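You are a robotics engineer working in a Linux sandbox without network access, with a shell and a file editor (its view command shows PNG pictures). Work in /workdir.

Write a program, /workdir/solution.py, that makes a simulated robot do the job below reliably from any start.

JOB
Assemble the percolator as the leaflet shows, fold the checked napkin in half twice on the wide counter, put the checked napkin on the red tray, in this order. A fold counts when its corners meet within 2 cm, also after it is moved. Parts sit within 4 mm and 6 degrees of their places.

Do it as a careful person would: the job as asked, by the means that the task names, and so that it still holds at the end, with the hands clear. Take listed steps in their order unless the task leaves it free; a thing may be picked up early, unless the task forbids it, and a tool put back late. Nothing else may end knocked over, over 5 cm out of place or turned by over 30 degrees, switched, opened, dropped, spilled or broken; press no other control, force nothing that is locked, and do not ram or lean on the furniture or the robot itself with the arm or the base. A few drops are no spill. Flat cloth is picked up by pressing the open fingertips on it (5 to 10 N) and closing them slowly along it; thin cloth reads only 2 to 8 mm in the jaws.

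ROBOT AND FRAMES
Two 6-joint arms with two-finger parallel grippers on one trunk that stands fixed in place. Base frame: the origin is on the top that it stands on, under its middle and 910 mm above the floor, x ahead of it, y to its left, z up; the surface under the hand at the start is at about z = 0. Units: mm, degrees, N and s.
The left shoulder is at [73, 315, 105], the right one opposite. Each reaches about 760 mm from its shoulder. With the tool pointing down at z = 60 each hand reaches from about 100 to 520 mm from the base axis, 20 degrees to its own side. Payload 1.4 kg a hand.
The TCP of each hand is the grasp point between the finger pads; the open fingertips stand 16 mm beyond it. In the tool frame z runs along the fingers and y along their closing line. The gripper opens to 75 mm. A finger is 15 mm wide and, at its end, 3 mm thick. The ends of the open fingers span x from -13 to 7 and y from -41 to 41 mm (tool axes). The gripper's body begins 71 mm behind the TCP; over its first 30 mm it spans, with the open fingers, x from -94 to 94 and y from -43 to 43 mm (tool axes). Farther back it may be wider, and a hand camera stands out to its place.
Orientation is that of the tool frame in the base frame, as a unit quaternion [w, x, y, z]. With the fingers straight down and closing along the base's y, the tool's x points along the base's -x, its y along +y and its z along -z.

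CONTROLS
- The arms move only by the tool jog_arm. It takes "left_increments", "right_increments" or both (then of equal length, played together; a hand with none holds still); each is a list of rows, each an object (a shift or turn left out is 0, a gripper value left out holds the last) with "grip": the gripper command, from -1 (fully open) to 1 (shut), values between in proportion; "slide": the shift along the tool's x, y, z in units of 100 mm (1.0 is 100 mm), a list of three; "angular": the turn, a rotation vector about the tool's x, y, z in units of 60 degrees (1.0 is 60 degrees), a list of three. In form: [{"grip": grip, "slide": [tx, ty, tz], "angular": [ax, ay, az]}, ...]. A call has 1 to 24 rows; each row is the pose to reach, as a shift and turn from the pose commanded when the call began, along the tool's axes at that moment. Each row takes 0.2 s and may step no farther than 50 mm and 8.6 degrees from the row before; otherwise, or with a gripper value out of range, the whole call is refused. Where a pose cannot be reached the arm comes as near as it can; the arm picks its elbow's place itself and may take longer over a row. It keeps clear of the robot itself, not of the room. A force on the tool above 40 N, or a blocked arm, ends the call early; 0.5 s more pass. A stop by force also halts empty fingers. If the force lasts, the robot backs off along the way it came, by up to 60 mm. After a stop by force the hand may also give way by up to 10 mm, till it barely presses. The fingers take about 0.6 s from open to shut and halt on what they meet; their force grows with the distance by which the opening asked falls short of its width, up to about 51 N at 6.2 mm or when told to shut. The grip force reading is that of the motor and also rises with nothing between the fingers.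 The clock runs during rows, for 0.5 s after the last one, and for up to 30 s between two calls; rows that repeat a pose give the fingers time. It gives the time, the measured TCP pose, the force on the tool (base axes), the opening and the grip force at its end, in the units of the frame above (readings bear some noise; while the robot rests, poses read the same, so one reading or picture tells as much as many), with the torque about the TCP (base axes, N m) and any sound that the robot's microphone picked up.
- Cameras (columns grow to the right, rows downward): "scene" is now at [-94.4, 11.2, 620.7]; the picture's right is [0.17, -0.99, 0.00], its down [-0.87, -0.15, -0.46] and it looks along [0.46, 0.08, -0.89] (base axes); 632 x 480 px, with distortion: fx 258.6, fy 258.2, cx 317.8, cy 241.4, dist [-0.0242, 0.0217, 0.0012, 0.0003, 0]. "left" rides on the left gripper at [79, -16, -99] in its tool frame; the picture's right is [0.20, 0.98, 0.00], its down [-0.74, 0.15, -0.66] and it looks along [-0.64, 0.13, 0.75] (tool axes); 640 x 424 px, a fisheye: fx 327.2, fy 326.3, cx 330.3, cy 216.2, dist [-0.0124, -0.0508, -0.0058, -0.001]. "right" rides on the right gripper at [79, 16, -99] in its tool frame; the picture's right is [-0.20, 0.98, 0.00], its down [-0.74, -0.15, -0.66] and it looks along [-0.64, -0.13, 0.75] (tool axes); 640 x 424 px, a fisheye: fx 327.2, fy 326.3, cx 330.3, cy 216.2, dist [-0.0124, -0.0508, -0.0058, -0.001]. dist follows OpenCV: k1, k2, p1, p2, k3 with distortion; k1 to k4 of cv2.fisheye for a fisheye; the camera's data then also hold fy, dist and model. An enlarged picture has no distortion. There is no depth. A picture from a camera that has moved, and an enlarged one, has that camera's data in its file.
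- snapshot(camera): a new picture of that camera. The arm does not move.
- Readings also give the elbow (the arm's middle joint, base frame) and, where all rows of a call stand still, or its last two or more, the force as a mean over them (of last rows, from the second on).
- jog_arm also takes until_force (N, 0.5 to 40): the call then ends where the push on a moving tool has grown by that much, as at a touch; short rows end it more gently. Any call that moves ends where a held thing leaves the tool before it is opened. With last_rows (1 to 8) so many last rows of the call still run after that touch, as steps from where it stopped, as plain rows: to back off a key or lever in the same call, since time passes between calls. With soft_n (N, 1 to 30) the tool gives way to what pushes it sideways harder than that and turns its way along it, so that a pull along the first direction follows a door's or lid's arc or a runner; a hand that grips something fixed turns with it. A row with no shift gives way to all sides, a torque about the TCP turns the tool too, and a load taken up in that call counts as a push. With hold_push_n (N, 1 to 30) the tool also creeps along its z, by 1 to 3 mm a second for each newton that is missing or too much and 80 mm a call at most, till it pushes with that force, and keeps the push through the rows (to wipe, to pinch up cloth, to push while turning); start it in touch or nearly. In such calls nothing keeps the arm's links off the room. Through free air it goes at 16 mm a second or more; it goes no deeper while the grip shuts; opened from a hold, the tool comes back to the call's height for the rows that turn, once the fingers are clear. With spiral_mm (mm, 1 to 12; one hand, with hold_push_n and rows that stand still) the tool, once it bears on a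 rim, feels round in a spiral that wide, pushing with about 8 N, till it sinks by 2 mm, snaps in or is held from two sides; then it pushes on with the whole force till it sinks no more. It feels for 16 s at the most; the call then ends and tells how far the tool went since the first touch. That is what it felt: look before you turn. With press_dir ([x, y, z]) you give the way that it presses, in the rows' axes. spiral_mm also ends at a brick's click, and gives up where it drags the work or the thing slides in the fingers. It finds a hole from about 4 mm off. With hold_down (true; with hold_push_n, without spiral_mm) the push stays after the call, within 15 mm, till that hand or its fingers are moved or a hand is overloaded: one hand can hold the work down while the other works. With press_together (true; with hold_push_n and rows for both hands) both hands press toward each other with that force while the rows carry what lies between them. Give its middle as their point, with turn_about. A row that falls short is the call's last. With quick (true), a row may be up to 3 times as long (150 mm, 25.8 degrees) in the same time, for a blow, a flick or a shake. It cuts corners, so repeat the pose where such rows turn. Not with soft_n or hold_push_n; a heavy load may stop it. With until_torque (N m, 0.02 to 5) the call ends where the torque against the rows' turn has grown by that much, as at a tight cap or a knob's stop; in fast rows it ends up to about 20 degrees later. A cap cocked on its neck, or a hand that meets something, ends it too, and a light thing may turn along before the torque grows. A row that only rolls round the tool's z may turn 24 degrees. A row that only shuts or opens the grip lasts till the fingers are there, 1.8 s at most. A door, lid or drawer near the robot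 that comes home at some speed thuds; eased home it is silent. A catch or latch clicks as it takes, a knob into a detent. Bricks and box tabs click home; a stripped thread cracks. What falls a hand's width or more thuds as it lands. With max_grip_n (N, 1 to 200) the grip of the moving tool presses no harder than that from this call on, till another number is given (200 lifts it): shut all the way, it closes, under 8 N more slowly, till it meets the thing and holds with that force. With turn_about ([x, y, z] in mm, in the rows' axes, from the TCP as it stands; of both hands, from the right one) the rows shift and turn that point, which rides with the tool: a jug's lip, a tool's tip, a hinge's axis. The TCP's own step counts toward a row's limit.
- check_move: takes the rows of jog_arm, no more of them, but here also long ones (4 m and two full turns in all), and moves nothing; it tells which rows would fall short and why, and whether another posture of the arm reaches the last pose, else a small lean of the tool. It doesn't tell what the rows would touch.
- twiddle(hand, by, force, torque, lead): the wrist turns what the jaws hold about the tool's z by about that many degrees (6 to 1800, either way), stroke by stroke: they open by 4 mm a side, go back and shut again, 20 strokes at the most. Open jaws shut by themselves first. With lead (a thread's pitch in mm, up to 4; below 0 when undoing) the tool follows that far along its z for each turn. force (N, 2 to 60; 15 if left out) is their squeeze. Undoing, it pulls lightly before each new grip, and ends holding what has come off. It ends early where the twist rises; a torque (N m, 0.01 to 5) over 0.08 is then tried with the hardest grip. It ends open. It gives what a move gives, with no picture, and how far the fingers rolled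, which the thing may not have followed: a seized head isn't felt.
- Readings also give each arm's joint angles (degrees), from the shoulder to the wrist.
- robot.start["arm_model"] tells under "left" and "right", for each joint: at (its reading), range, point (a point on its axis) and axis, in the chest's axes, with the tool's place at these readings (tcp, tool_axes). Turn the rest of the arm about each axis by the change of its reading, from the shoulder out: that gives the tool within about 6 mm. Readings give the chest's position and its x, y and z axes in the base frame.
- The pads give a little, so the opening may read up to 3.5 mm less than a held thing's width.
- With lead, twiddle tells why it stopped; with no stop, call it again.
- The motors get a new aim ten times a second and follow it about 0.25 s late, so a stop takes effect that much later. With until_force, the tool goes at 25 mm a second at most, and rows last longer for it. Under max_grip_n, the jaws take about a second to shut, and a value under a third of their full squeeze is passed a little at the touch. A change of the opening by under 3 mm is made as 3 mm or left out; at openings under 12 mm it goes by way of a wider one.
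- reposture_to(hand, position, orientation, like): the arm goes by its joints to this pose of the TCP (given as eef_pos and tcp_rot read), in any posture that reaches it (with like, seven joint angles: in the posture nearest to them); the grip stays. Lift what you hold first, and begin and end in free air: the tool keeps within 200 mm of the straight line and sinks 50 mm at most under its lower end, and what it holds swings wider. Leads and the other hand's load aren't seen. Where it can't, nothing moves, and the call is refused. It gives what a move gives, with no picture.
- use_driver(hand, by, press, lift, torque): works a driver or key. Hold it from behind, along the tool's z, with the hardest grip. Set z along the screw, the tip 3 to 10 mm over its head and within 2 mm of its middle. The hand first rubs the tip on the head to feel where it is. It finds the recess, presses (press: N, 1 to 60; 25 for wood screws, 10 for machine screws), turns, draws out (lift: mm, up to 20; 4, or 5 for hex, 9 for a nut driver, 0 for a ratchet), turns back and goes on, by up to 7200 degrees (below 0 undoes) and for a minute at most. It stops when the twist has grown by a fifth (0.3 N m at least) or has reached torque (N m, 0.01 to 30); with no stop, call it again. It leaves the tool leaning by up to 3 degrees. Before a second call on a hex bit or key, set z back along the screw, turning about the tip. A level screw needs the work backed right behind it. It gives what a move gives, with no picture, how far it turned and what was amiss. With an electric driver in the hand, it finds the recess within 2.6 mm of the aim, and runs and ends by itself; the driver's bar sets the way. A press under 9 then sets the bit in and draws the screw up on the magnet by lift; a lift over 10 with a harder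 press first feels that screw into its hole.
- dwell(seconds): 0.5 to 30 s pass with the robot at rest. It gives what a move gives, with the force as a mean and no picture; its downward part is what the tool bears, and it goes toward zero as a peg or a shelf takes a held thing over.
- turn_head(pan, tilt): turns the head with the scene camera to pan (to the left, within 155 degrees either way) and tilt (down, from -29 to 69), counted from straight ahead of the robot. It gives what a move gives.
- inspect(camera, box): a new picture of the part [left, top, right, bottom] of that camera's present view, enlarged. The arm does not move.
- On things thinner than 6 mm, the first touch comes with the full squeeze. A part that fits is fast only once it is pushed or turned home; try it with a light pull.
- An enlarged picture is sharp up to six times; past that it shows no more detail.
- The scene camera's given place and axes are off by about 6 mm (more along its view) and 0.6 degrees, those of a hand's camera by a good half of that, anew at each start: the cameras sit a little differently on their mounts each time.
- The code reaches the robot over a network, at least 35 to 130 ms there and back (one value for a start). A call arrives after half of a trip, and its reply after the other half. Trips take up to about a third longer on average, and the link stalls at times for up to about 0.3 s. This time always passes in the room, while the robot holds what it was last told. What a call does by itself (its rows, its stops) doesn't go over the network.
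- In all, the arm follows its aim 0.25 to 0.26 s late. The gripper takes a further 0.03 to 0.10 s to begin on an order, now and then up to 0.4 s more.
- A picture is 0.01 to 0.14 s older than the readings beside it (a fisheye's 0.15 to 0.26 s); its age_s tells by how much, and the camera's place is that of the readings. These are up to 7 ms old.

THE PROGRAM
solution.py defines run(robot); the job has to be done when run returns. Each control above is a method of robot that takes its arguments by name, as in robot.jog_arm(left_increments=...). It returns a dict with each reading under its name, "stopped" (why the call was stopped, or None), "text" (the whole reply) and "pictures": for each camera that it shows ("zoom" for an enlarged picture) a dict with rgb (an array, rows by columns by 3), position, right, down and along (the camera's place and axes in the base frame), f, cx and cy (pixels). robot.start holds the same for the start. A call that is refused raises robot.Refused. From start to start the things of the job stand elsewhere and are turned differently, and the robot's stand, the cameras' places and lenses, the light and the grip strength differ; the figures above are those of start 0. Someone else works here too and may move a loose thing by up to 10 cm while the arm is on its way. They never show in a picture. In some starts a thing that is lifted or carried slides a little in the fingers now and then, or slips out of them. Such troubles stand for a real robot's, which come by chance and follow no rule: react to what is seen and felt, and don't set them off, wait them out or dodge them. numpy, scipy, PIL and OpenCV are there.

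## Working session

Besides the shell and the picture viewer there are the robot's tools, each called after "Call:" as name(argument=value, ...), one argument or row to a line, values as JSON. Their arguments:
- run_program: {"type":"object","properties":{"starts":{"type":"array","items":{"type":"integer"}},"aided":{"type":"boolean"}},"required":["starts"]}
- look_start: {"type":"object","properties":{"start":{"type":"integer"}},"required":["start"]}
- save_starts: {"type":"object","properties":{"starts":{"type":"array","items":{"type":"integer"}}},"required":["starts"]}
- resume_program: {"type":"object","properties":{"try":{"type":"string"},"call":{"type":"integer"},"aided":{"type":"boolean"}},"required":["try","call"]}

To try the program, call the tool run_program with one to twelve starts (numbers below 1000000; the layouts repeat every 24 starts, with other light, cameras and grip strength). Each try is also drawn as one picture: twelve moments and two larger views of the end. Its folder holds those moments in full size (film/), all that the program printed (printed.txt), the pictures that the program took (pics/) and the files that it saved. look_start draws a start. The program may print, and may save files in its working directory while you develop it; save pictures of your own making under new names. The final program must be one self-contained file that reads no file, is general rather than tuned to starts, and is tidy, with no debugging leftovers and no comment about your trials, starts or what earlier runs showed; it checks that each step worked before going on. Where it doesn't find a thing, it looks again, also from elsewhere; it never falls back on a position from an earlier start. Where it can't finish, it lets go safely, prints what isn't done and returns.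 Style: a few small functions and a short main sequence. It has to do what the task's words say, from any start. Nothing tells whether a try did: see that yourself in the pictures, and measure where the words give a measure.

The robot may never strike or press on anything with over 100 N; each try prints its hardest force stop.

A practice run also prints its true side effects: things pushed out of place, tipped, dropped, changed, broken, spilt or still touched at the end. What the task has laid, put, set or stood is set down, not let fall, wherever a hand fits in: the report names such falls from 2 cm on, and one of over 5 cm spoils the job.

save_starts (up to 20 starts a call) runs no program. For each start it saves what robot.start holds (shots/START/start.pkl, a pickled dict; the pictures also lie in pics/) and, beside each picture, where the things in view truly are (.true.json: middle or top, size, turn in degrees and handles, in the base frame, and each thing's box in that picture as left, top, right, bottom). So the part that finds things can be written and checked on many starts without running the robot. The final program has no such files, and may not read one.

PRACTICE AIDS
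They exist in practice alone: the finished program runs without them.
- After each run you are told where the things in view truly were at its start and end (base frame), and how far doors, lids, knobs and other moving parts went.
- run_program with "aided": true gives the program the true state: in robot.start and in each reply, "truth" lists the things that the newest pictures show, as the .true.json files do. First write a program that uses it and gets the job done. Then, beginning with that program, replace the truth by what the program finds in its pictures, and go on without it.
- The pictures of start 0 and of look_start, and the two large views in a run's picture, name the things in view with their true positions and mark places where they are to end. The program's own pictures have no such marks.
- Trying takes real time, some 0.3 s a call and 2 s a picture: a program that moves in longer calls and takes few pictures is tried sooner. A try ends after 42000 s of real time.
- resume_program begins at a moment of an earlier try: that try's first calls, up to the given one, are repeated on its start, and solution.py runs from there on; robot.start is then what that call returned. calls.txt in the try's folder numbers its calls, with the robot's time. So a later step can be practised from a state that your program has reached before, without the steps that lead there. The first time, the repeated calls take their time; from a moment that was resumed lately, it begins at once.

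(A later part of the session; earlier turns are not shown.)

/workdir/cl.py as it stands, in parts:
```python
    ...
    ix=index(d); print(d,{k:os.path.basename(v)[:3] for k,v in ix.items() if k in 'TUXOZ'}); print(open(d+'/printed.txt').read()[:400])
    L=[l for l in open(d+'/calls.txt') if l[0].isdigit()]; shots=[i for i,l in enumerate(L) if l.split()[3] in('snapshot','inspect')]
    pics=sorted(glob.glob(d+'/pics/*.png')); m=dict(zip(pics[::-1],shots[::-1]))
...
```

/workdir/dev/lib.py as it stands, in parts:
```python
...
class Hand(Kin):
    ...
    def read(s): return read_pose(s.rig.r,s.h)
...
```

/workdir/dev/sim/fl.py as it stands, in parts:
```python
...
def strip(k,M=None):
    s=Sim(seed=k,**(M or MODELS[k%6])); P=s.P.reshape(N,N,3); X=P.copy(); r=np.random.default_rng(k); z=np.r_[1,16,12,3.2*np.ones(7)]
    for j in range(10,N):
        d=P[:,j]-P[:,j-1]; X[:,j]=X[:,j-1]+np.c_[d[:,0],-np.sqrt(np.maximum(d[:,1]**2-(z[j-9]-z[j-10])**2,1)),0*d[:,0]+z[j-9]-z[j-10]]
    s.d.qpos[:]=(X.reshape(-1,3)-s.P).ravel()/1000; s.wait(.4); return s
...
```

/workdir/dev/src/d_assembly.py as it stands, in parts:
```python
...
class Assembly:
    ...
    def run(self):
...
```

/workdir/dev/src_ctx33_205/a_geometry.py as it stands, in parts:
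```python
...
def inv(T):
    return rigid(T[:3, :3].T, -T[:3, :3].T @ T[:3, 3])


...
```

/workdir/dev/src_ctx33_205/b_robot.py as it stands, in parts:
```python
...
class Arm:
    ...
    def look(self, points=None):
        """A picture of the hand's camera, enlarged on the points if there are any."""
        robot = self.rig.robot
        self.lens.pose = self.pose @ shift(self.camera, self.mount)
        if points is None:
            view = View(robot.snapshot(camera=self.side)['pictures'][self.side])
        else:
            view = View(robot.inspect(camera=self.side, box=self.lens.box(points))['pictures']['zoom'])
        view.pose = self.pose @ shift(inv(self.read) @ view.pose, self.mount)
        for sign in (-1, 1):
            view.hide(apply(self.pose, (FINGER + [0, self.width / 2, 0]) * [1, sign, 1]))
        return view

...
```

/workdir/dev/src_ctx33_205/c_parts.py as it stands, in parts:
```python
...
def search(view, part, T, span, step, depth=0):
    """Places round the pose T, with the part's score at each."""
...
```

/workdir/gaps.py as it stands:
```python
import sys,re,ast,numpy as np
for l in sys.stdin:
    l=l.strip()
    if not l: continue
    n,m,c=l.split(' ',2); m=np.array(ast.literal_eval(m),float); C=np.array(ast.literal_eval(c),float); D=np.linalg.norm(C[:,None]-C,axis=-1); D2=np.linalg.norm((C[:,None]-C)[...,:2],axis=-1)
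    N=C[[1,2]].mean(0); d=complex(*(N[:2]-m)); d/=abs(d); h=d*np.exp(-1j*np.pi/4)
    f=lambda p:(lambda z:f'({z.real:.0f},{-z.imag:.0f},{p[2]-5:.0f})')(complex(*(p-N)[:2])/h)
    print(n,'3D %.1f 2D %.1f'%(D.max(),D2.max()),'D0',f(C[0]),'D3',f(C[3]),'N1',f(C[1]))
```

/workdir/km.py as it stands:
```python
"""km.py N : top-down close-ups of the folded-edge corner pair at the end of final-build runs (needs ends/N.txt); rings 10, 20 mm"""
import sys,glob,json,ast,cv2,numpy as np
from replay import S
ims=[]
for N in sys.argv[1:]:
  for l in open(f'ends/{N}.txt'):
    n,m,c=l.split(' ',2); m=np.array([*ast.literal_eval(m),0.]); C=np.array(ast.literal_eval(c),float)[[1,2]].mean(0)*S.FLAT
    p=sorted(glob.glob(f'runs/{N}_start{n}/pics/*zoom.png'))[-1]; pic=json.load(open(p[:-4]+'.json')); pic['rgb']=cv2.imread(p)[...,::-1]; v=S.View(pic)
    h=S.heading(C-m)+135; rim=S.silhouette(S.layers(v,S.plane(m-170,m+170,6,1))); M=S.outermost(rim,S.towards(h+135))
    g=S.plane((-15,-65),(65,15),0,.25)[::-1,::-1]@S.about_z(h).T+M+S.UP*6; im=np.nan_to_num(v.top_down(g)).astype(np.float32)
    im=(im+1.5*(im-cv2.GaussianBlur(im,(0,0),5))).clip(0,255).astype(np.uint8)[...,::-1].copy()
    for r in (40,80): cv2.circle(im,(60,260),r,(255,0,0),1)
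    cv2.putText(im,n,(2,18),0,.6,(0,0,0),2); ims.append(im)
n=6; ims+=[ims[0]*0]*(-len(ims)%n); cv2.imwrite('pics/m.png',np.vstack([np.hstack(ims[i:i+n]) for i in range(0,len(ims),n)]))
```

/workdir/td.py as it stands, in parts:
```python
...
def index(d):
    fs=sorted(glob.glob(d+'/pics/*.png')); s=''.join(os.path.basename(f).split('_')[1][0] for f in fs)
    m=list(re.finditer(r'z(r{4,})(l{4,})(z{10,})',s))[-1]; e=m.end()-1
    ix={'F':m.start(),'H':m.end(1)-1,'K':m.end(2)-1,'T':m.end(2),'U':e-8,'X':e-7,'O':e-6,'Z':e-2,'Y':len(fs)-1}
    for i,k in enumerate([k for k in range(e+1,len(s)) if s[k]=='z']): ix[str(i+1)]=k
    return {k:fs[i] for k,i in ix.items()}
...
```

View /workdir/pics/m.png

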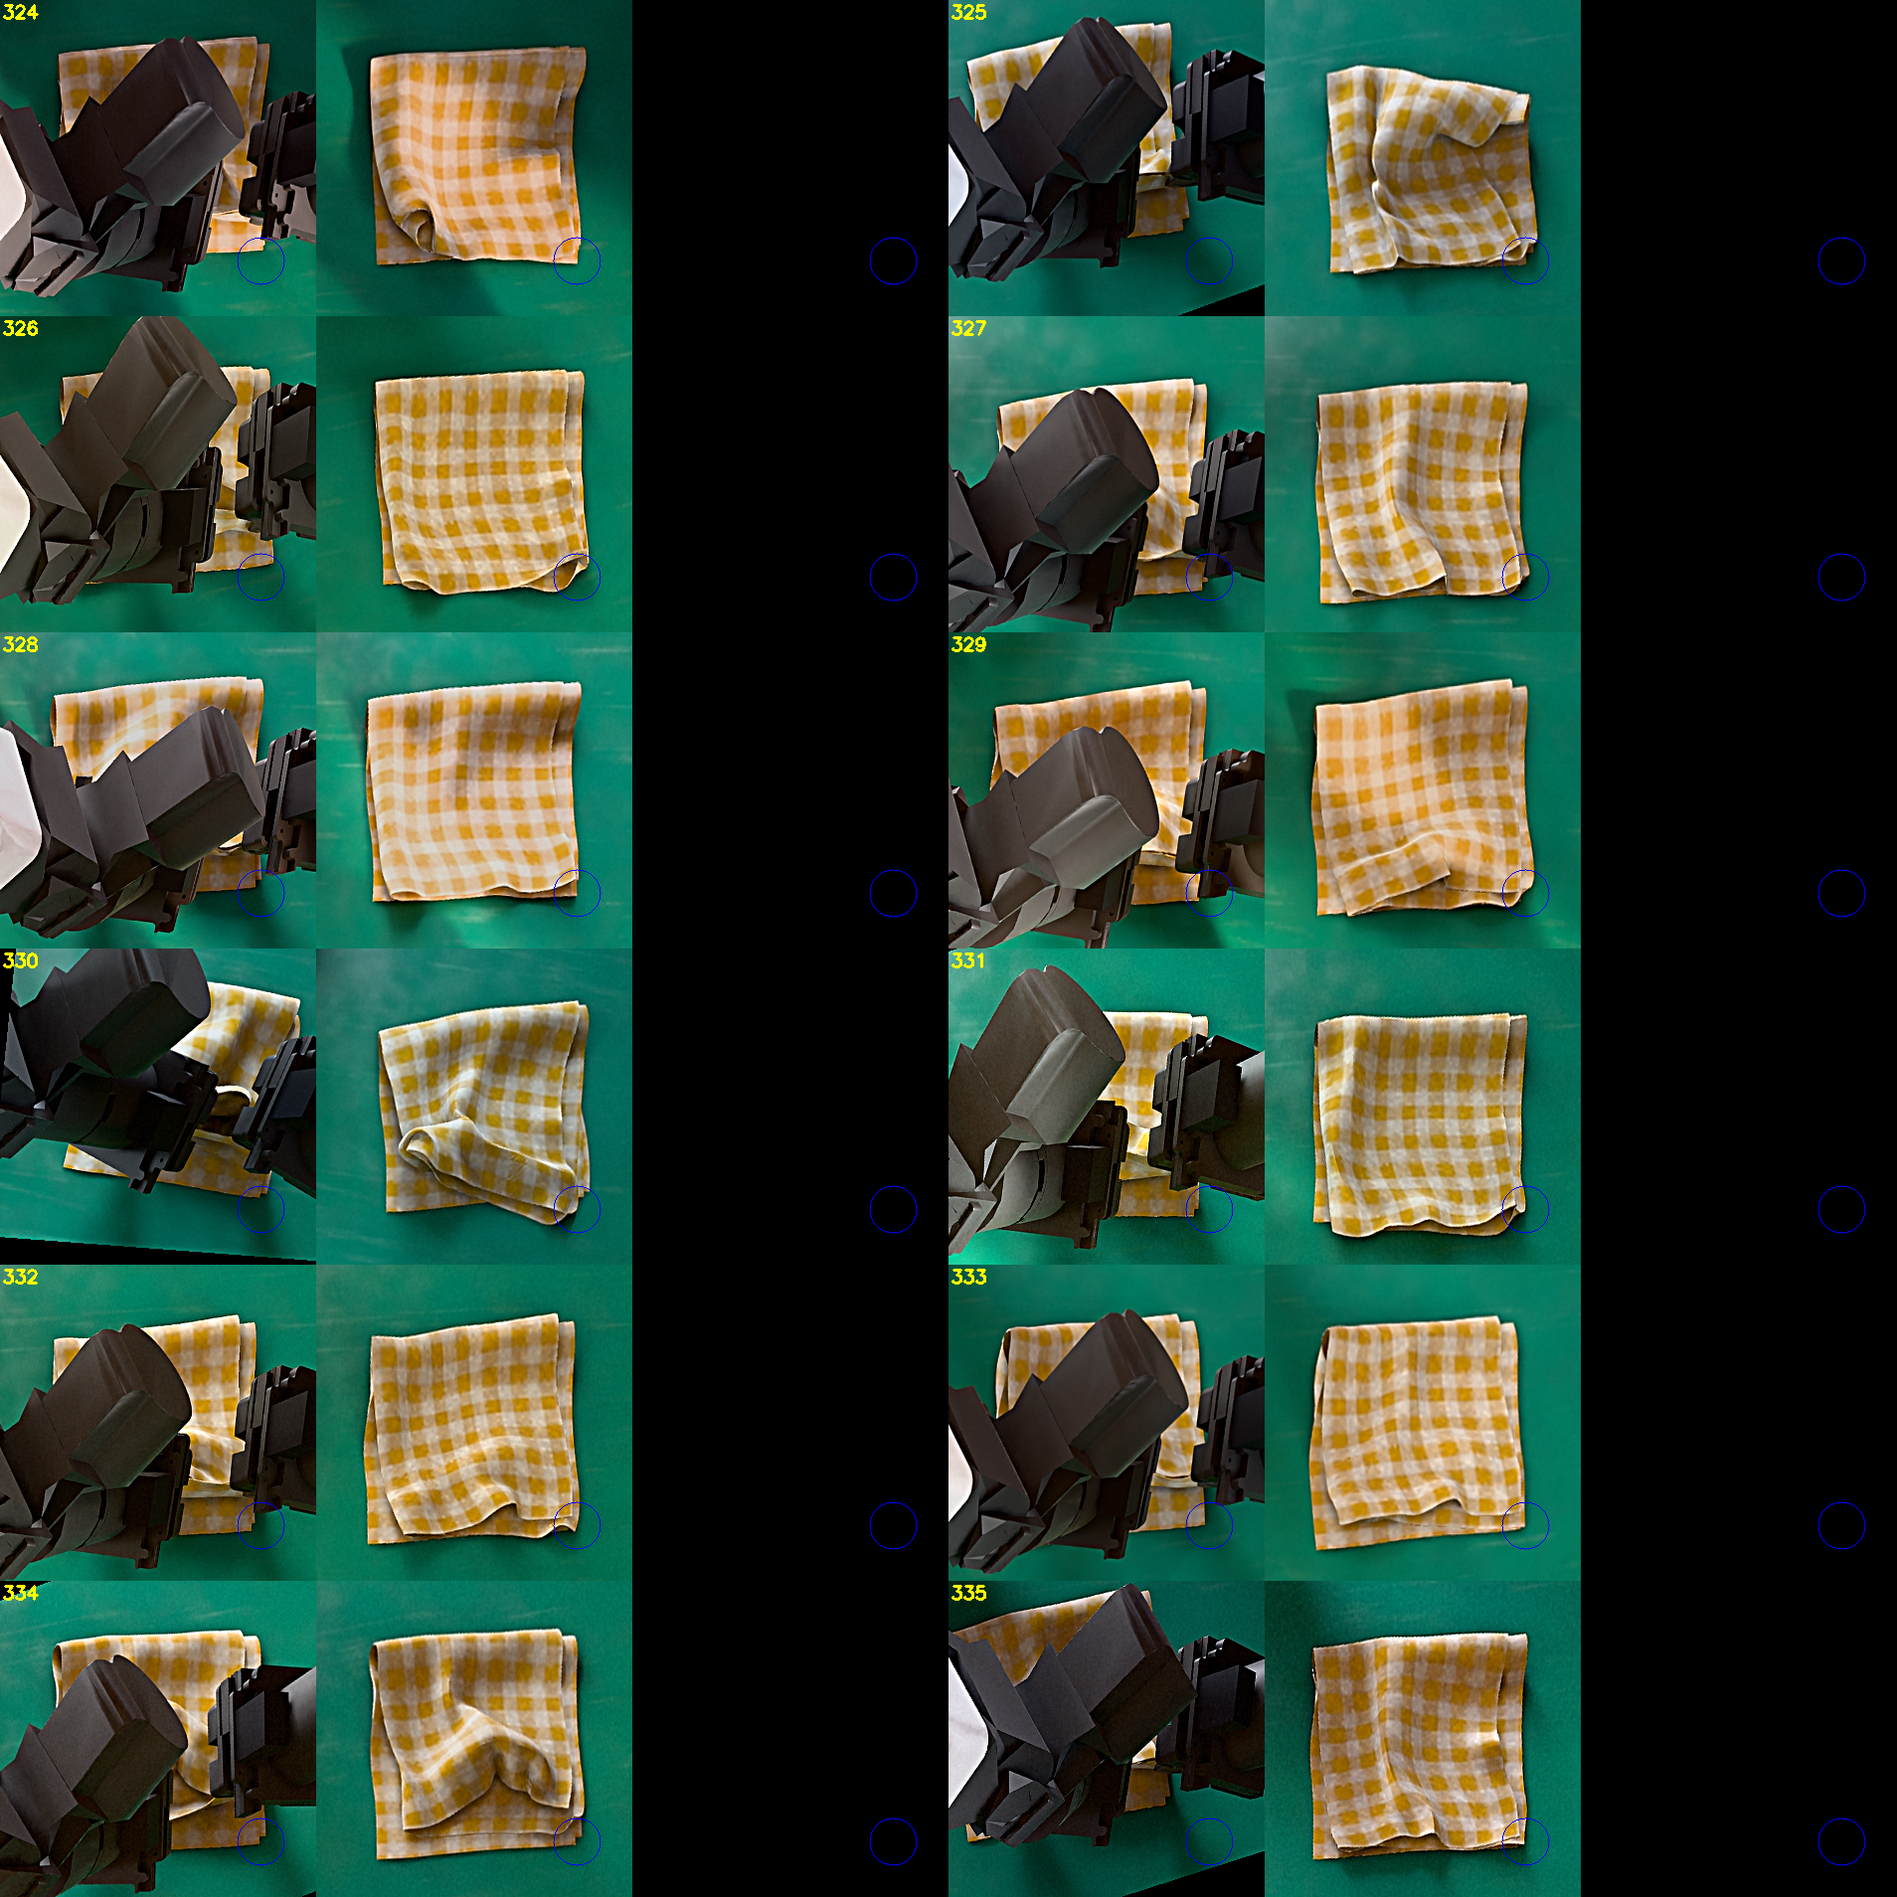

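```bash
cd /workdir; cat > sp.py <<'E'
import sys,subprocess
from td import *
for N in sys.argv[1:]:
  G={l.split()[0]:l.strip() for l in subprocess.run(f'python3 gaps.py < ends/{N}.txt',shell=True,capture_output=True,text=True).stdout.splitlines()}
  for n in G:
    d=f'runs/{N}_start{n}'; ix=index(d)
    L=[l.split() for l in open(d+'/calls.txt') if l[0].isdigit()]; shots=[i for i,l in enumerate(L) if l[3] in('snapshot','inspect')]
    pics=sorted(glob.glob(d+'/pics/*.png')); m=dict(zip(pics[::-1],shots[::-1]))
    t=np.diff([float(l[1]) for l in L[m[ix['K']]:m[ix['T']]]])
    print(N,'steps',m[ix['T']]-m[ix['K']],'flips',(pics.index(ix['X'])-pics.index(ix['T'])+1)//3,'rel',m[ix['O']]-m[ix['X']],'nl',pics.index(ix['K'])-pics.index(ix['H']),'nr',pics.index(ix['H'])-pics.index(ix['F']),G[n])
E
python3 sp.py 205 206 198 186 | sort -k3,3n | cut -c1-110; python3 km.py 206
```

```text
206 steps 6 flips 1 rel 19 nl 4 nr 4 324 3D 15.7 2D 15.7 D0 (11,2,1) D3 (13,5,1) N1 (-1,-1,0)
206 steps 7 flips 1 rel 19 nl 7 nr 4 330 3D 40.6 2D 39.6 D0 (21,19,6) D3 (24,27,9) N1 (-1,-3,0)
186 steps 8 flips 1 rel 8 nl 4 nr 4 296 3D 16.0 2D 12.5 D0 (2,-1,8) D3 (6,7,10) N1 (-3,-1,0)
206 steps 8 flips 1 rel 18 nl 4 nr 4 335 3D 9.3 2D 9.2 D0 (3,-0,3) D3 (4,1,2) N1 (-3,-4,0)
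206 steps 8 flips 1 rel 19 nl 4 nr 4 333 3D 21.5 2D 21.5 D0 (-11,12,3) D3 (-4,20,2) N1 (-1,0,0)
186 steps 9 flips 1 rel 8 nl 4 nr 4 293 3D 30.5 2D 28.8 D0 (8,1,6) D3 (14,18,10) N1 (-4,-5,0)
186 steps 9 flips 1 rel 8 nl 7 nr 4 292 3D 16.2 2D 16.1 D0 (5,-11,9) D3 (9,4,11) N1 (-1,-0,0)
198 steps 9 flips 1 rel 8 nl 4 nr 4 301 3D 25.9 2D 25.8 D0 (6,20,2) D3 (-2,13,11) N1 (-4,-4,0)
198 steps 9 flips 1 rel 8 nl 4 nr 4 306 3D 13.3 2D 13.0 D0 (-2,-8,3) D3 (6,-2,1) N1 (-5,-3,0)
205 steps 9 flips 1 rel 19 nl 4 nr 7 312 3D 16.6 2D 16.5 D0 (5,4,3) D3 (13,4,2) N1 (-3,-1,0)
205 steps 9 flips 1 rel 20 nl 10 nr 4 314 3D 20.3 2D 20.2 D0 (17,3,2) D3 (16,3,1) N1 (-3,-3,0)
206 steps 9 flips 1 rel 19 nl 4 nr 7 331 3D 18.8 2D 12.8 D0 (6,6,15) D3 (5,9,12) N1 (-2,-2,0)
206 steps 9 flips 1 rel 20 nl 4 nr 4 329 3D 13.9 2D 10.0 D0 (-2,1,2) D3 (1,2,12) N1 (-4,-3,0)
206 steps 9 flips 1 rel 20 nl 4 nr 4 332 3D 11.4 2D 10.6 D0 (-6,-4,4) D3 (3,-2,5) N1 (-2,-2,0)
186 steps 10 flips 1 rel 8 nl 4 nr 4 288 3D 10.2 2D 10.0 D0 (0,-8,1) D3 (9,-3,2) N1 (-1,-2,0)
198 steps 10 flips 1 rel 8 nl 4 nr 4 302 3D 13.7 2D 13.2 D0 (-3,-4,5) D3 (9,1,1) N1 (-2,-2,0)
198 steps 10 flips 1 rel 8 nl 7 nr 4 305 3D 15.0 2D 10.6 D0 (3,2,3) D3 (5,-2,12) N1 (-4,-4,0)
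198 steps 10 flips 2 rel 8 nl 4 nr 4 309 3D 9.0 2D 8.9 D0 (-6,-6,2) D3 (2,-1,1) N1 (-0,-1,0)
205 steps 10 flips 1 rel 17 nl 7 nr 4 316 3D 24.5 2D 24.3 D0 (-17,-8,4) D3 (6,0,1) N1 (-2,-0,0)
205 steps 10 flips 1 rel 20 nl 4 nr 4 317 3D 25.1 2D 23.8 D0 (14,10,8) D3 (9,5,12) N1 (-4,-5,0)
206 steps 10 flips 1 rel 17 nl 4 nr 7 326 3D 21.1 2D 16.6 D0 (2,8,16) D3 (5,14,13) N1 (-1,-1,0)
206 steps 10 flips 1 rel 18 nl 4 nr 4 325 3D 17.4 2D 17.0 D0 (4,11,4) D3 (-4,5,12) N1 (-4,-4,0)
206 steps 10 flips 1 rel 19 nl 4 nr 4 327 3D 14.7 2D 10.8 D0 (1,7,10) D3 (-1,6,10) N1 (-3,-2,0)
186 steps 11 flips 1 rel 8 nl 4 nr 4 294 3D 16.6 2D 15.0 D0 (-8,-8,7) D3 (-2,-1,9) N1 (-2,-2,0)
198 steps 11 flips 1 rel 8 nl 4 nr 4 307 3D 24.2 2D 22.5 D0 (3,-17,0) D3 (14,3,9) N1 (-3,-4,0)
198 steps 11 flips 1 rel 8 nl 7 nr 4 303 3D 14.2 2D 14.0 D0 (-11,-5,3) D3 (2,0,3) N1 (-2,-0,0)
205 steps 11 flips 1 rel 18 nl 4 nr 7 319 3D 19.9 2D 19.6 D0 (8,3,10) D3 (17,1,3) N1 (-2,-1,0)
205 steps 11 flips 1 rel 20 nl 4 nr 4 318 3D 15.6 2D 15.3 D0 (-2,11,3) D3 (-2,7,10) N1 (-3,-4,0)
205 steps 11 flips 1 rel 20 nl 4 nr 4 320 3D 13.4 2D 13.0 D0 (-10,6,3) D3 (-3,10,2) N1 (-1,-1,0)
206 steps 11 flips 1 rel 17 nl 4 nr 4 328 3D 12.7 2D 12.6 D0 (4,5,2) D3 (9,1,1) N1 (-2,-4,0)
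186 steps 12 flips 1 rel 8 nl 4 nr 4 289 3D 16.1 2D 7.8 D0 (-2,-2,16) D3 (-4,-3,12) N1 (-3,-0,0)
186 steps 12 flips 1 rel 8 nl 4 nr 4 290 3D 15.4 2D 10.8 D0 (-4,-3,3) D3 (-1,-7,11) N1 (-4,-3,0)
198 steps 12 flips 1 rel 8 nl 4 nr 4 304 3D 11.0 2D 10.8 D0 (-7,-3,3) D3 (1,3,1) N1 (-1,-2,0)
198 steps 12 flips 1 rel 8 nl 4 nr 4 308 3D 14.7 2D 14.1 D0 (-3,-8,6) D3 (-3,7,10) N1 (-2,-3,0)
205 steps 12 flips 1 rel 19 nl 4 nr 4 321 3D 12.4 2D 12.1 D0 (4,6,3) D3 (4,4,2) N1 (-4,-4,0)
186 steps 13 flips 1 rel 8 nl 4 nr 4 297 3D 14.2 2D 11.0 D0 (5,1,1) D3 (7,0,9) N1 (-4,-3,0)
186 steps 13 flips 1 rel 8 nl 4 nr 4 299 3D 12.0 2D 10.4 D0 (1,-7,6) D3 (3,-2,6) N1 (-3,-4,0)
186 steps 13 flips 1 rel 8 nl 7 nr 4 291 3D 15.4 2D 11.4 D0 (-5,-3,2) D3 (-1,-5,11) N1 (-4,-4,0)
205 steps 13 flips 1 rel 20 nl 4 nr 4 323 3D 31.9 2D 31.9 D0 (16,-9,2) D3 (30,9,0) N1 (2,-6,0)
205 steps 13 flips 2 rel 8 nl 4 nr 4 313 3D 42.4 2D 39.2 D0 (5,-4,18) D3 (35,-9,16) N1 (-3,1,0)
206 steps 13 flips 2 rel 17 nl 4 nr 4 334 3D 23.9 2D 23.3 D0 (-21,2,6) D3 (-15,10,10) N1 (-2,-3,0)
186 steps 14 flips 2 rel 8 nl 4 nr 4 295 3D 25.0 2D 25.0 D0 (-22,-4,2) D3 (-12,-0,12) N1 (-3,0,0)
198 steps 14 flips 1 rel 8 nl 4 nr 4 310 3D 23.1 2D 23.1 D0 (-17,-9,1) D3 (-10,-6,9) N1 (-3,-3,0)
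198 steps 14 flips 2 rel 8 nl 4 nr 4 311 3D 18.5 2D 18.4 D0 (-12,-8,2) D3 (1,-1,3) N1 (-4,-2,0)
205 steps 14 flips 2 rel 19 nl 7 nr 4 322 3D 12.2 2D 11.2 D0 (-0,7,3) D3 (-3,-1,11) N1 (-3,-4,0)
186 steps 16 flips 1 rel 8 nl 7 nr 4 298 3D 17.2 2D 17.2 D0 (-9,-11,0) D3 (-3,-9,0) N1 (-3,-2,0)
198 steps 17 flips 1 rel 8 nl 4 nr 4 300 3D 28.6 2D 28.6 D0 (12,22,2) D3 (20,16,0) N1 (-3,-2,0)
```

View /workdir/pics/m.png

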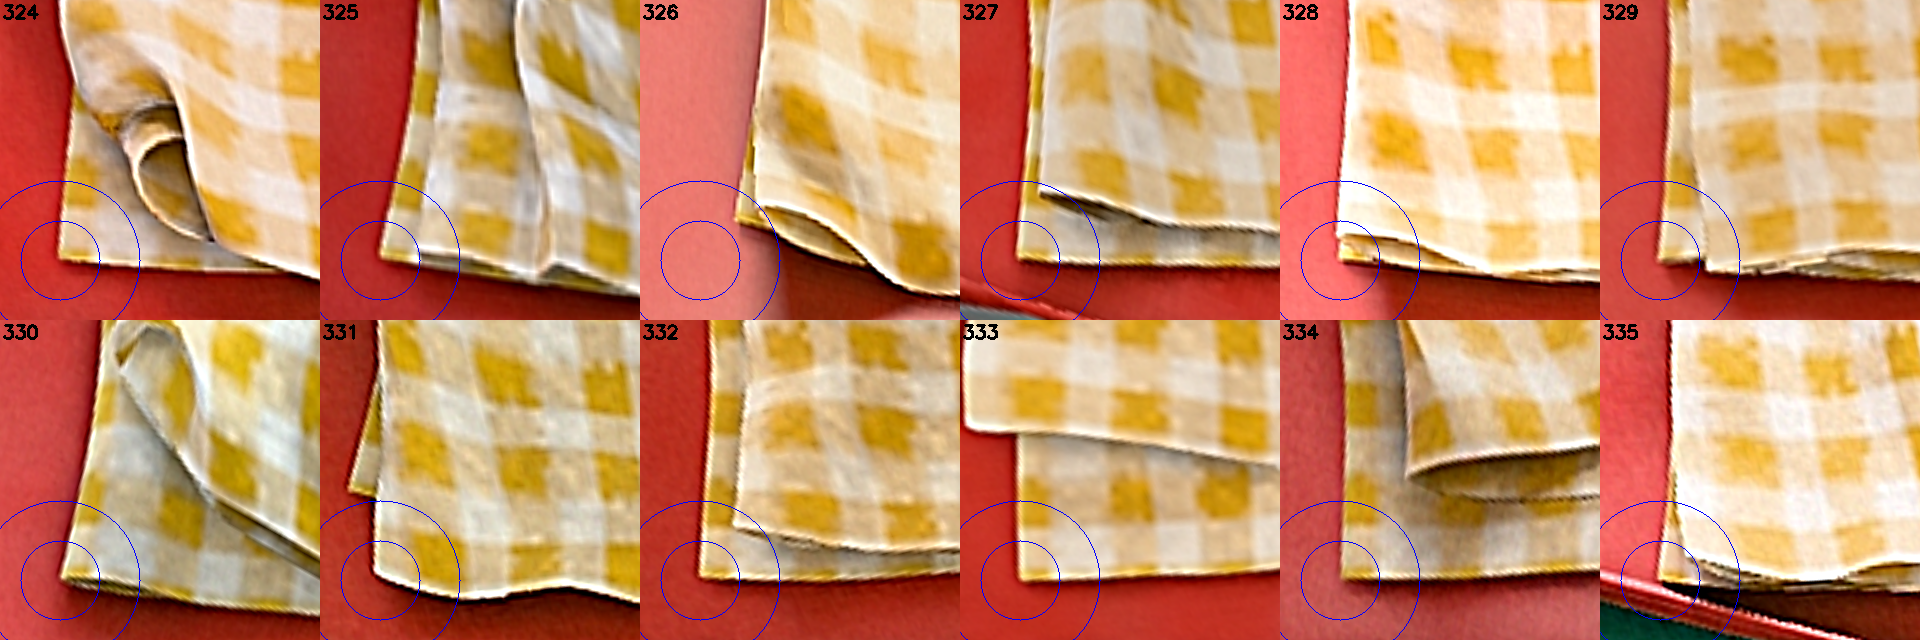

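```bash
cd /workdir; python3 sp.py 205 206 198 186 > /tmp/sp.txt; python3 - <<'E'
import re,numpy as np
R=[]
for l in open('/tmp/sp.txt'):
    w=l.split(); v=[float(x) for x in re.findall(r'-?\d+',' '.join(re.findall(r'\(.*?\)',l)))]
    R.append([int(w[0]),int(w[2]),int(w[4]),(v[0]+v[3]-v[6])/2,(v[1]+v[4]-v[7])/2,int(w[11])])
R=np.array(R); R=R[~np.isin(R[:,5],(313,300))]
X=np.c_[[R[:,0]==b for b in (186,198,205,206)]].T*1.; X=np.c_[X,R[:,1]-10.5]
for k,n in((3,'long'),(4,'left')):
    y=R[:,k]; w=np.ones(len(y))
    for _ in range(20):
        c=np.linalg.lstsq(X*w[:,None]**.5,y*w**.5,rcond=None)[0]; r=y-X@c; w=np.minimum(1,7/np.abs(r))
    print(n,c.round(2),'sd',r.std().round(1),'se',(r.std()*np.sqrt(np.diag(np.linalg.inv(X.T@X)))).round(2))
E
grep -n "say(" dev/src/f_folding.py | sed -n 1,40p | grep -i "span\|down\|trail\|excess" | cut -c1-220; grep -h "span\|^down" runs/184_start19[2-5]/out.txt | cut -c1-200; sed -n 1,12p seq.py | cut -c1-260
```

```text
long [ 4.11  1.36  8.67  0.39 -2.26] sd 6.8 se [2.07 2.08 2.17 2.1  0.55]
left [-0.94 -0.78  5.84  6.77 -0.65] sd 5.4 se [1.65 1.66 1.73 1.67 0.44]
393:        say('span', *LOG[:1], *LOG[-3:]); LOG.clear()  # dbg
450:        rig = self.rig; hand(rig.right, 'd'); hand(rig.left, 'd'); say('lay', *LOG); rel(self.folding.napkin, 'down', rig.right.tip); keep(rig, 'down', self.forward)  # dbg
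span 112+0.3 132+0.4 134+0.7 135+1.4
down [[175,39,17],[171,42,13],[180,28,-1],[187,30,3]] [171 40 15] # 246
span 108 123 126+0.3 129+1.0
down [[166,49,16],[161,52,8],[174,49,-1],[182,52,2]] [159 55 14] # 226
span 114+0.6 127 131 133+0.9
down [[180,14,19],[185,11,27],[196,14,-1],[200,14,0]] [176 15 15] # 219
span 106 116 117+0.6 118+1.7
down [[91,72,18],[161,96,18],[168,83,0],[176,92,0]] [160 92 14] # 204
import sys,re,glob
for d in sorted(glob.glob(f'runs/{sys.argv[1]}_start*')):
    L=open(d+'/out.txt').read().split('\n'); i=[k for k,l in enumerate(L) if l.startswith('down')]
    if not i: print(d,'-'); continue
    o=[]; cs=[]
    for l in L[i[-1]:]:
        if l.startswith('look') and 'gaps' in l: o.append(str(max(map(int,re.search(r'gaps ([\d ]+)',l)[1].split())))); cs.append(re.search(r'\[\[.*\]\]',l))
        if l.startswith('squeezed'): o.append('T')
        if l.startswith('lane'): o.append('s')
    print(d[-3:],*o,cs[0] and cs[0][0])
```

```bash
cd /workdir; cat gaps.py | cut -c1-240; grep -h "^look\|^lay\|^span" runs/180_start264/out.txt | tail -9 | cut -c1-260; grep -h "^look\|^lay" runs/184_start192/out.txt | tail -2 | cut -c1-400
```

```text
import sys,re,ast,numpy as np
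for l in sys.stdin:
    l=l.strip()
    if not l: continue
    n,m,c=l.split(' ',2); m=np.array(ast.literal_eval(m),float); C=np.array(ast.literal_eval(c),float); D=np.linalg.norm(C[:,None]-C,axis=-1); D2=np.linalg.norm((C[:,None]-C)[...,:2],axis=-1)
    N=C[[1,2]].mean(0); d=complex(*(N[:2]-m)); d/=abs(d); h=d*np.exp(-1j*np.pi/4)
    f=lambda p:(lambda z:f'({z.real:.0f},{-z.imag:.0f},{p[2]-5:.0f})')(complex(*(p-N)[:2])/h)
    print(n,'3D %.1f 2D %.1f'%(D.max(),D2.max()),'D0',f(C[0]),'D3',f(C[3]),'N1',f(C[1]))
span 95 116 119+0.3 121+0.8
lay +3@270:236,22 +6@273:156,4 +6@272:21,12=-5,-8
look [ 346. -198.] 4 [170. 170.] gaps 5 6 10 7 15 10 [[2,-1],[6,3],[-1,3],[-7,-5]] z 25 # 388
look [ 345. -199.] 4 [170. 170.] gaps 5 6 10 7 15 10 [[2,-1],[6,3],[-1,3],[-7,-5]] z 25 # 391
look [ 345. -199.] 4 [170. 170.] gaps 5 6 10 7 15 10 [[2,-1],[6,3],[-1,3],[-7,-5]] z 25 # 394
look [229. -90.] 8 [167. 171.] gaps 5 6 10 7 15 10 [[2,-1],[6,2],[-1,3],[-7,-4]] z 25 # 433
look [161. 67.] 15 [166. 171.] gaps 6 7 10 7 15 10 [[2,-2],[6,3],[-1,3],[-7,-4]] z 26 # 472
look [147. 78.] 5 [164. 171.] gaps 6 7 10 7 15 11 [[2,-2],[6,2],[-1,4],[-7,-4]] z 26 # 496
look [311. 360.] 18 [169. 164.] gaps 9 14 13 5 7 5 [[8,-4],[1,1],[-4,3],[-5,1]] z 42 # 516
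lay -5@284:228,10 -4@286:157,3 -4@285:22,7=2,2
look [ 339. -184.] -12 [175. 173.] gaps 6 4 10 8 14 13 [[-1,1],[4,-2],[-3,0],[0,0]] z 49 # 255
```

```bash
cd /workdir; python3 - <<'E'
import re,glob,ast,numpy as np
R=[]
for b in (176,177,180,184):
  for d in sorted(glob.glob(f'runs/{b}_start*')):
    L=open(d+'/out.txt').read().split('\n')
    try:
        s=[l for l in L if l.startswith('span')][-1].split(); span=float(re.match(r'\d+',s[-1])[0])-11; s0=float(re.match(r'\d+',s[1])[0])
        lay=[l for l in L if l.startswith('lay')][-1]; e=re.search(r'=(-?\d+),(-?\d+)',lay); e=[float(e[1]),float(e[2])] if e else [np.nan]*2
        C=np.array(ast.literal_eval(re.search(r'\[\[.*\]\]',[l for l in L if l.startswith('look') and 'gaps' in l][-1])[0]),float)
        o=(C[0]+C[3]-C[1]-C[2])/2
        if abs(o).max()<35: R.append([b,span,s0,*e,*o])
    except Exception as x: print(d,x)
R=np.array(R); print(len(R),'span',R[:,1].mean().round(),R[:,1].std().round(1),'first',R[:,2].mean().round(),R[:,2].std().round(1),'corr',np.corrcoef(R[:,1],R[:,1]-R[:,2])[0,1].round(2))
for k,n in((3,'e0'),(4,'e1'),(5,'x (short)'),(6,'y')):
  Q=R[np.isfinite(R[:,k])]; B=np.array([Q[:,0]==b for b in np.unique(Q[:,0])]).T*1.
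  for nm,f in (('span',Q[:,1]-120),('grown',Q[:,1]-Q[:,2]-15)):
    X=np.c_[B,f]; c=np.linalg.lstsq(X,Q[:,k],rcond=None)[0]; r=Q[:,k]-X@c; print(n,nm,c.round(2),'sd',r.std().round(1),'se',(r.std()*np.sqrt(np.diag(np.linalg.inv(X.T@X))))[-1].round(2))
E
```

```text
47 span 116.0 10.1 first 103.0 8.6 corr 0.55
e0 span [-0.44  3.55  1.98  0.71  0.17] sd 5.5 se 0.08
e0 grown [-1.08  3.13  1.44  0.84  0.14] sd 5.7 se 0.12
e1 span [-3.64  3.08  2.29 -3.48  0.29] sd 7.9 se 0.12
e1 grown [-5.07  1.89  1.36 -3.34  0.15] sd 8.4 se 0.17
x (short) span [-2.32  4.09  7.05  2.31  0.1 ] sd 6.2 se 0.09
x (short) grown [-1.87  5.03  6.76  2.58  0.32] sd 5.9 se 0.12
y span [-0.42 -0.67 -2.   -0.73  0.05] sd 6.0 se 0.09
y grown [-1.61 -2.23 -2.21 -0.93 -0.25] sd 5.8 se 0.12
```

```bash
cd /workdir; cat > sp2.py <<'E'
import re,glob,ast,subprocess,numpy as np,os
def steps(d):
    L=[l.split() for l in open(d+'/calls.txt') if l[0].isdigit()]; shots=[i for i,l in enumerate(L) if l[3] in('snapshot','inspect')]
    pics=sorted(p for p in glob.glob(d+'/pics/*.png')); s=''.join(os.path.basename(f).split('_')[1][0] for f in pics)
    k=list(re.finditer(r'z(r{4,})(l{4,})(z{3,})',s))[-1].end(2); m=dict(zip(pics[::-1],shots[::-1]))
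    a,b=m[pics[k-1]],m[pics[k]]; t=np.diff([float(l[1]) for l in L[a:b]]); names=[l[3] for l in L[a+1:b]]
    return sum(n=='jog_arm' for n in names[int(np.argmax(t))+1:]),t
R=[]
for b in (176,177,180,184):
  for d in sorted(glob.glob(f'runs/{b}_start*')):
    L=open(d+'/out.txt').read().split('\n')
    try:
        s=[l for l in L if l.startswith('span')][-1].split(); g=float(re.match(r'\d+',s[-1])[0])-float(re.match(r'\d+',s[1])[0])
        C=np.array(ast.literal_eval(re.search(r'\[\[.*\]\]',[l for l in L if l.startswith('look') and 'gaps' in l][-1])[0]),float); o=(C[0]+C[3]-C[1]-C[2])/2
        if abs(o).max()<35: R.append([b,steps(d)[0],-o[0],o[1],g])
    except Exception as x: print(d,repr(x))
for l in open('/tmp/sp.txt'):
    w=l.split(); v=[float(x) for x in re.findall(r'-?\d+',' '.join(re.findall(r'\(.*?\)',l)))]; n,t=steps(f'runs/{w[0]}_start{w[11]}')
    if w[11] in('324','330','334'): print(w[11],n,t.round(1))
    if w[11] not in('313','300'): R.append([int(w[0]),n,(v[0]+v[3]-v[6])/2,(v[1]+v[4]-v[7])/2,np.nan])
R=np.array(R); Q=R[np.isfinite(R[:,4])]; print(len(R),'n',R[:,1].mean(),R[:,1].std(),'grown',np.polyfit(Q[:,1],Q[:,4],1),np.corrcoef(Q[:,1],Q[:,4])[0,1])
for k,nm in((2,'long'),(3,'left')):
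    X=np.c_[np.array([R[:,0]==b for b in np.unique(R[:,0])]).T*1.,R[:,1]-7]; y=R[:,k]; w=np.ones(len(y))
    for _ in range(20): c=np.linalg.lstsq(X*w[:,None]**.5,y*w**.5,rcond=None)[0]; r=y-X@c; w=np.minimum(1,7/np.abs(r))
    print(nm,c.round(2),'sd',r.std().round(1),'se',(r.std()*np.sqrt(np.diag(np.linalg.inv(X.T@X))))[-1].round(2)); r+=c[-1]*(R[:,1]-7)
    print('  ',[(int(n),int((R[:,1]==n).sum()),round(float(np.median(r[R[:,1]==n])),1)) for n in np.unique(R[:,1])])
E
python3 sp2.py
```

```text
runs/176_start168 IndexError('list index out of range')
runs/176_start169 IndexError('list index out of range')
runs/176_start170 IndexError('list index out of range')
runs/176_start171 IndexError('list index out of range')
runs/176_start172 IndexError('list index out of range')
runs/176_start173 IndexError('list index out of range')
runs/176_start174 IndexError('list index out of range')
runs/176_start175 IndexError('list index out of range')
runs/176_start176 IndexError('list index out of range')
runs/176_start177 IndexError('list index out of range')
runs/176_start178 IndexError('list index out of range')
runs/176_start179 IndexError('list index out of range')
runs/177_start180 IndexError('list index out of range')
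runs/177_start181 IndexError('list index out of range')
runs/177_start182 IndexError('list index out of range')
runs/177_start183 IndexError('list index out of range')
runs/177_start184 IndexError('list index out of range')
runs/177_start185 IndexError('list index out of range')
runs/177_start186 IndexError('list index out of range')
runs/177_start187 IndexError('list index out of range')
runs/177_start188 IndexError('list index out of range')
runs/177_start189 IndexError('list index out of range')
runs/177_start190 IndexError('list index out of range')
runs/177_start191 IndexError('list index out of range')
runs/180_start264 IndexError('list index out of range')
runs/180_start265 IndexError('list index out of range')
runs/180_start266 IndexError('list index out of range')
runs/180_start267 IndexError('list index out of range')
runs/180_start268 IndexError('list index out of range')
runs/180_start269 IndexError('list index out of range')
runs/180_start270 IndexError('list index out of range')
runs/180_start271 IndexError('list index out of range')
runs/180_start272 IndexError('list index out of range')
runs/180_start273 IndexError('list index out of range')
runs/180_start274 IndexError('list index out of range')
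runs/180_start275 IndexError('list index out of range')
runs/184_start192 IndexError('list index out of range')
runs/184_start193 IndexError('list index out of range')
runs/184_start194 IndexError('list index out of range')
runs/184_start196 IndexError('list index out of range')
runs/184_start197 IndexError('list index out of range')
runs/184_start198 IndexError('list index out of range')
runs/184_start199 IndexError('list index out of range')
runs/184_start200 IndexError('list index out of range')
runs/184_start201 IndexError('list index out of range')
runs/184_start202 IndexError('list index out of range')
runs/184_start203 IndexError('list index out of range')
324 3 [1.5 7.2 0.8 0.8 0.8]
330 4 [1.6 7.  0.9 0.8 0.8 0.8]
334 10 [1.2 7.1 0.7 0.8 0.7 0.8 0.7 0.8 0.8 0.7 0.8 0.7]Traceback (most recent call last):
  File "/workdir/sp2.py", line 21, in <module>
    R=np.array(R); Q=R[np.isfinite(R[:,4])]; print(len(R),'n',R[:,1].mean(),R[:,1].std(),'grown',np.polyfit(Q[:,1],Q[:,4],1),np.corrcoef(Q[:,1],Q[:,4])[0,1])
                                                                                                 ~~~~~~~~~~^^^^^^^^^^^^^^^^^
    raise TypeError("expected non-empty vector for x")
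TypeError: expected non-empty vector for x
```

```bash
cd /workdir; python3 - <<'E'
s=open('sp2.py').read(); a=s.index('def steps'); b=s.index('R=[]')
s=s[:a]+'''def steps(d):
    L=[l.split() for l in open(d+'/calls.txt') if l[0].isdigit()]; t=np.r_[0,np.diff([float(l[1]) for l in L])]
    s=''.join({'snapshot':'s','inspect':'i','turn_head':'h'}.get(l[3]) or ('j' if x<1.15 else 'J') for l,x in zip(L,t))
    return len(re.findall(r's[jJ]J+(j{2,})h?i',s)[0]),t[:0]
'''+s[b:]; open('sp2.py','w').write(s)
E
python3 sp2.py 2>&1 | tail -14
```

```text
runs/184_start200 IndexError('list index out of range')
runs/184_start201 IndexError('list index out of range')
runs/184_start202 IndexError('list index out of range')
runs/184_start203 IndexError('list index out of range')
324 3 []
330 4 []
334 10 []
Traceback (most recent call last):
  File "/workdir/sp2.py", line 19, in <module>
    R=np.array(R); Q=R[np.isfinite(R[:,4])]; print(len(R),'n',R[:,1].mean(),R[:,1].std(),'grown',np.polyfit(Q[:,1],Q[:,4],1),np.corrcoef(Q[:,1],Q[:,4])[0,1])
                                                                                                 ~~~~~~~~~~^^^^^^^^^^^^^^^^^
TypeError: expected non-empty vector for x
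```

```bash
cd /workdir; grep -E '^2[12][0-9] |^23[0-5] ' runs/184_start192/calls.txt | cut -c1-50 | tr '\n' ';'; grep -n "def taut_span" -A16 dev/src/f_folding.py | cut -c1-200
```

```text
210 277.6 s jog_arm;211 278.8 s jog_arm;212 280.0 s jog_arm;213 281.2 s jog_arm;214 282.4 s jog_arm;215 282.5 s inspect;216 284.4 s jog_arm;217 284.4 s inspect;218 290.3 s jog_arm;219 291.9 s jog_arm;220 293.5 s jog_arm;221 293.6 s snapshot;222 293.7 s inspect;223 295.5 s jog_arm;224 301.6 s jog_arm;225 302.4 s jog_arm;226 303.2 s jog_arm;227 304.0 s jog_arm;228 304.8 s jog_arm;229 305.6 s jog_arm;230 306.4 s jog_arm;231 307.2 s jog_arm;232 308.1 s jog_arm;233 308.1 s inspect;234 310.9 s jog_arm;235 311.9 s jog_arm;375:    def taut_span(self):
376-        """Part the hands till the cloth between them tugs at the resting one."""
377-        left, right = self.rig.arms
378-        way = unit(left.tip - right.tip)
379-        for step in range(14):
380-            rest = right.tip
381-            self.rig.go({left: shift(left.pose, way * 5)})
382-            LOG.append(f'{(left.tip - right.tip) @ way:.0f}' + f'+{(right.tip - rest) @ way:.1f}' * int(abs((right.tip - rest) @ way) > 0.25))  # dbg
383-            if step and (right.tip - rest) @ way > 0.7:
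384-                break
385-        return norm(left.tip - right.tip)
386-
387-    def draw_out(self):
388-        """Drag the napkin forward by its raised end. How it trails tells more of how far in from its side it is held."""
389-        closer = {arm: p - np.cross(UP, self.forward) * (arm.sign * 6 + 14) for arm, p in self.grips.items()}
390-        closer[self.rig.left] += self.forward * 10 + UP * 12  # the folded edge would kink too far out if it sagged
391-        self.rig.go(self.folding.route(closer, self.forward, self.stances, [(5, 60, 20), (30, 100, 30), (75, LIFT - 4, 40)]), step=12)
```

```bash
cd /workdir; sed -i "s/r's\[jJ\]J+/r'si?[jJ]J+/" sp2.py; python3 sp2.py 2>&1 | tail -12
```

```text
324 3 []
330 4 []
334 10 []
92 n 7.760869565217392 1.878769053635867 grown [ 4.11026991 -8.49934167] 0.939322434571624
long [ 4.02 -2.2  -4.75  0.55  4.48  1.86  9.31  2.18 -1.68] sd 6.5 se 0.4
   [(3, 2, 7.9), (4, 1, 20.8), (5, 5, 1.0), (6, 17, 2.6), (7, 16, 0.1), (8, 20, -3.5), (9, 15, -2.5), (10, 8, -2.0), (11, 7, -9.3), (13, 1, -9.0)]
left [ 0.08 -0.78 -1.63  0.05 -0.76 -0.55  6.09  7.13 -0.58] sd 5.7 se 0.35
   [(3, 2, -0.9), (4, 1, 17.4), (5, 5, 4.3), (6, 17, -1.6), (7, 16, 0.2), (8, 20, -1.9), (9, 15, 0.6), (10, 8, -1.3), (11, 7, -3.0), (13, 1, -8.2)]
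```

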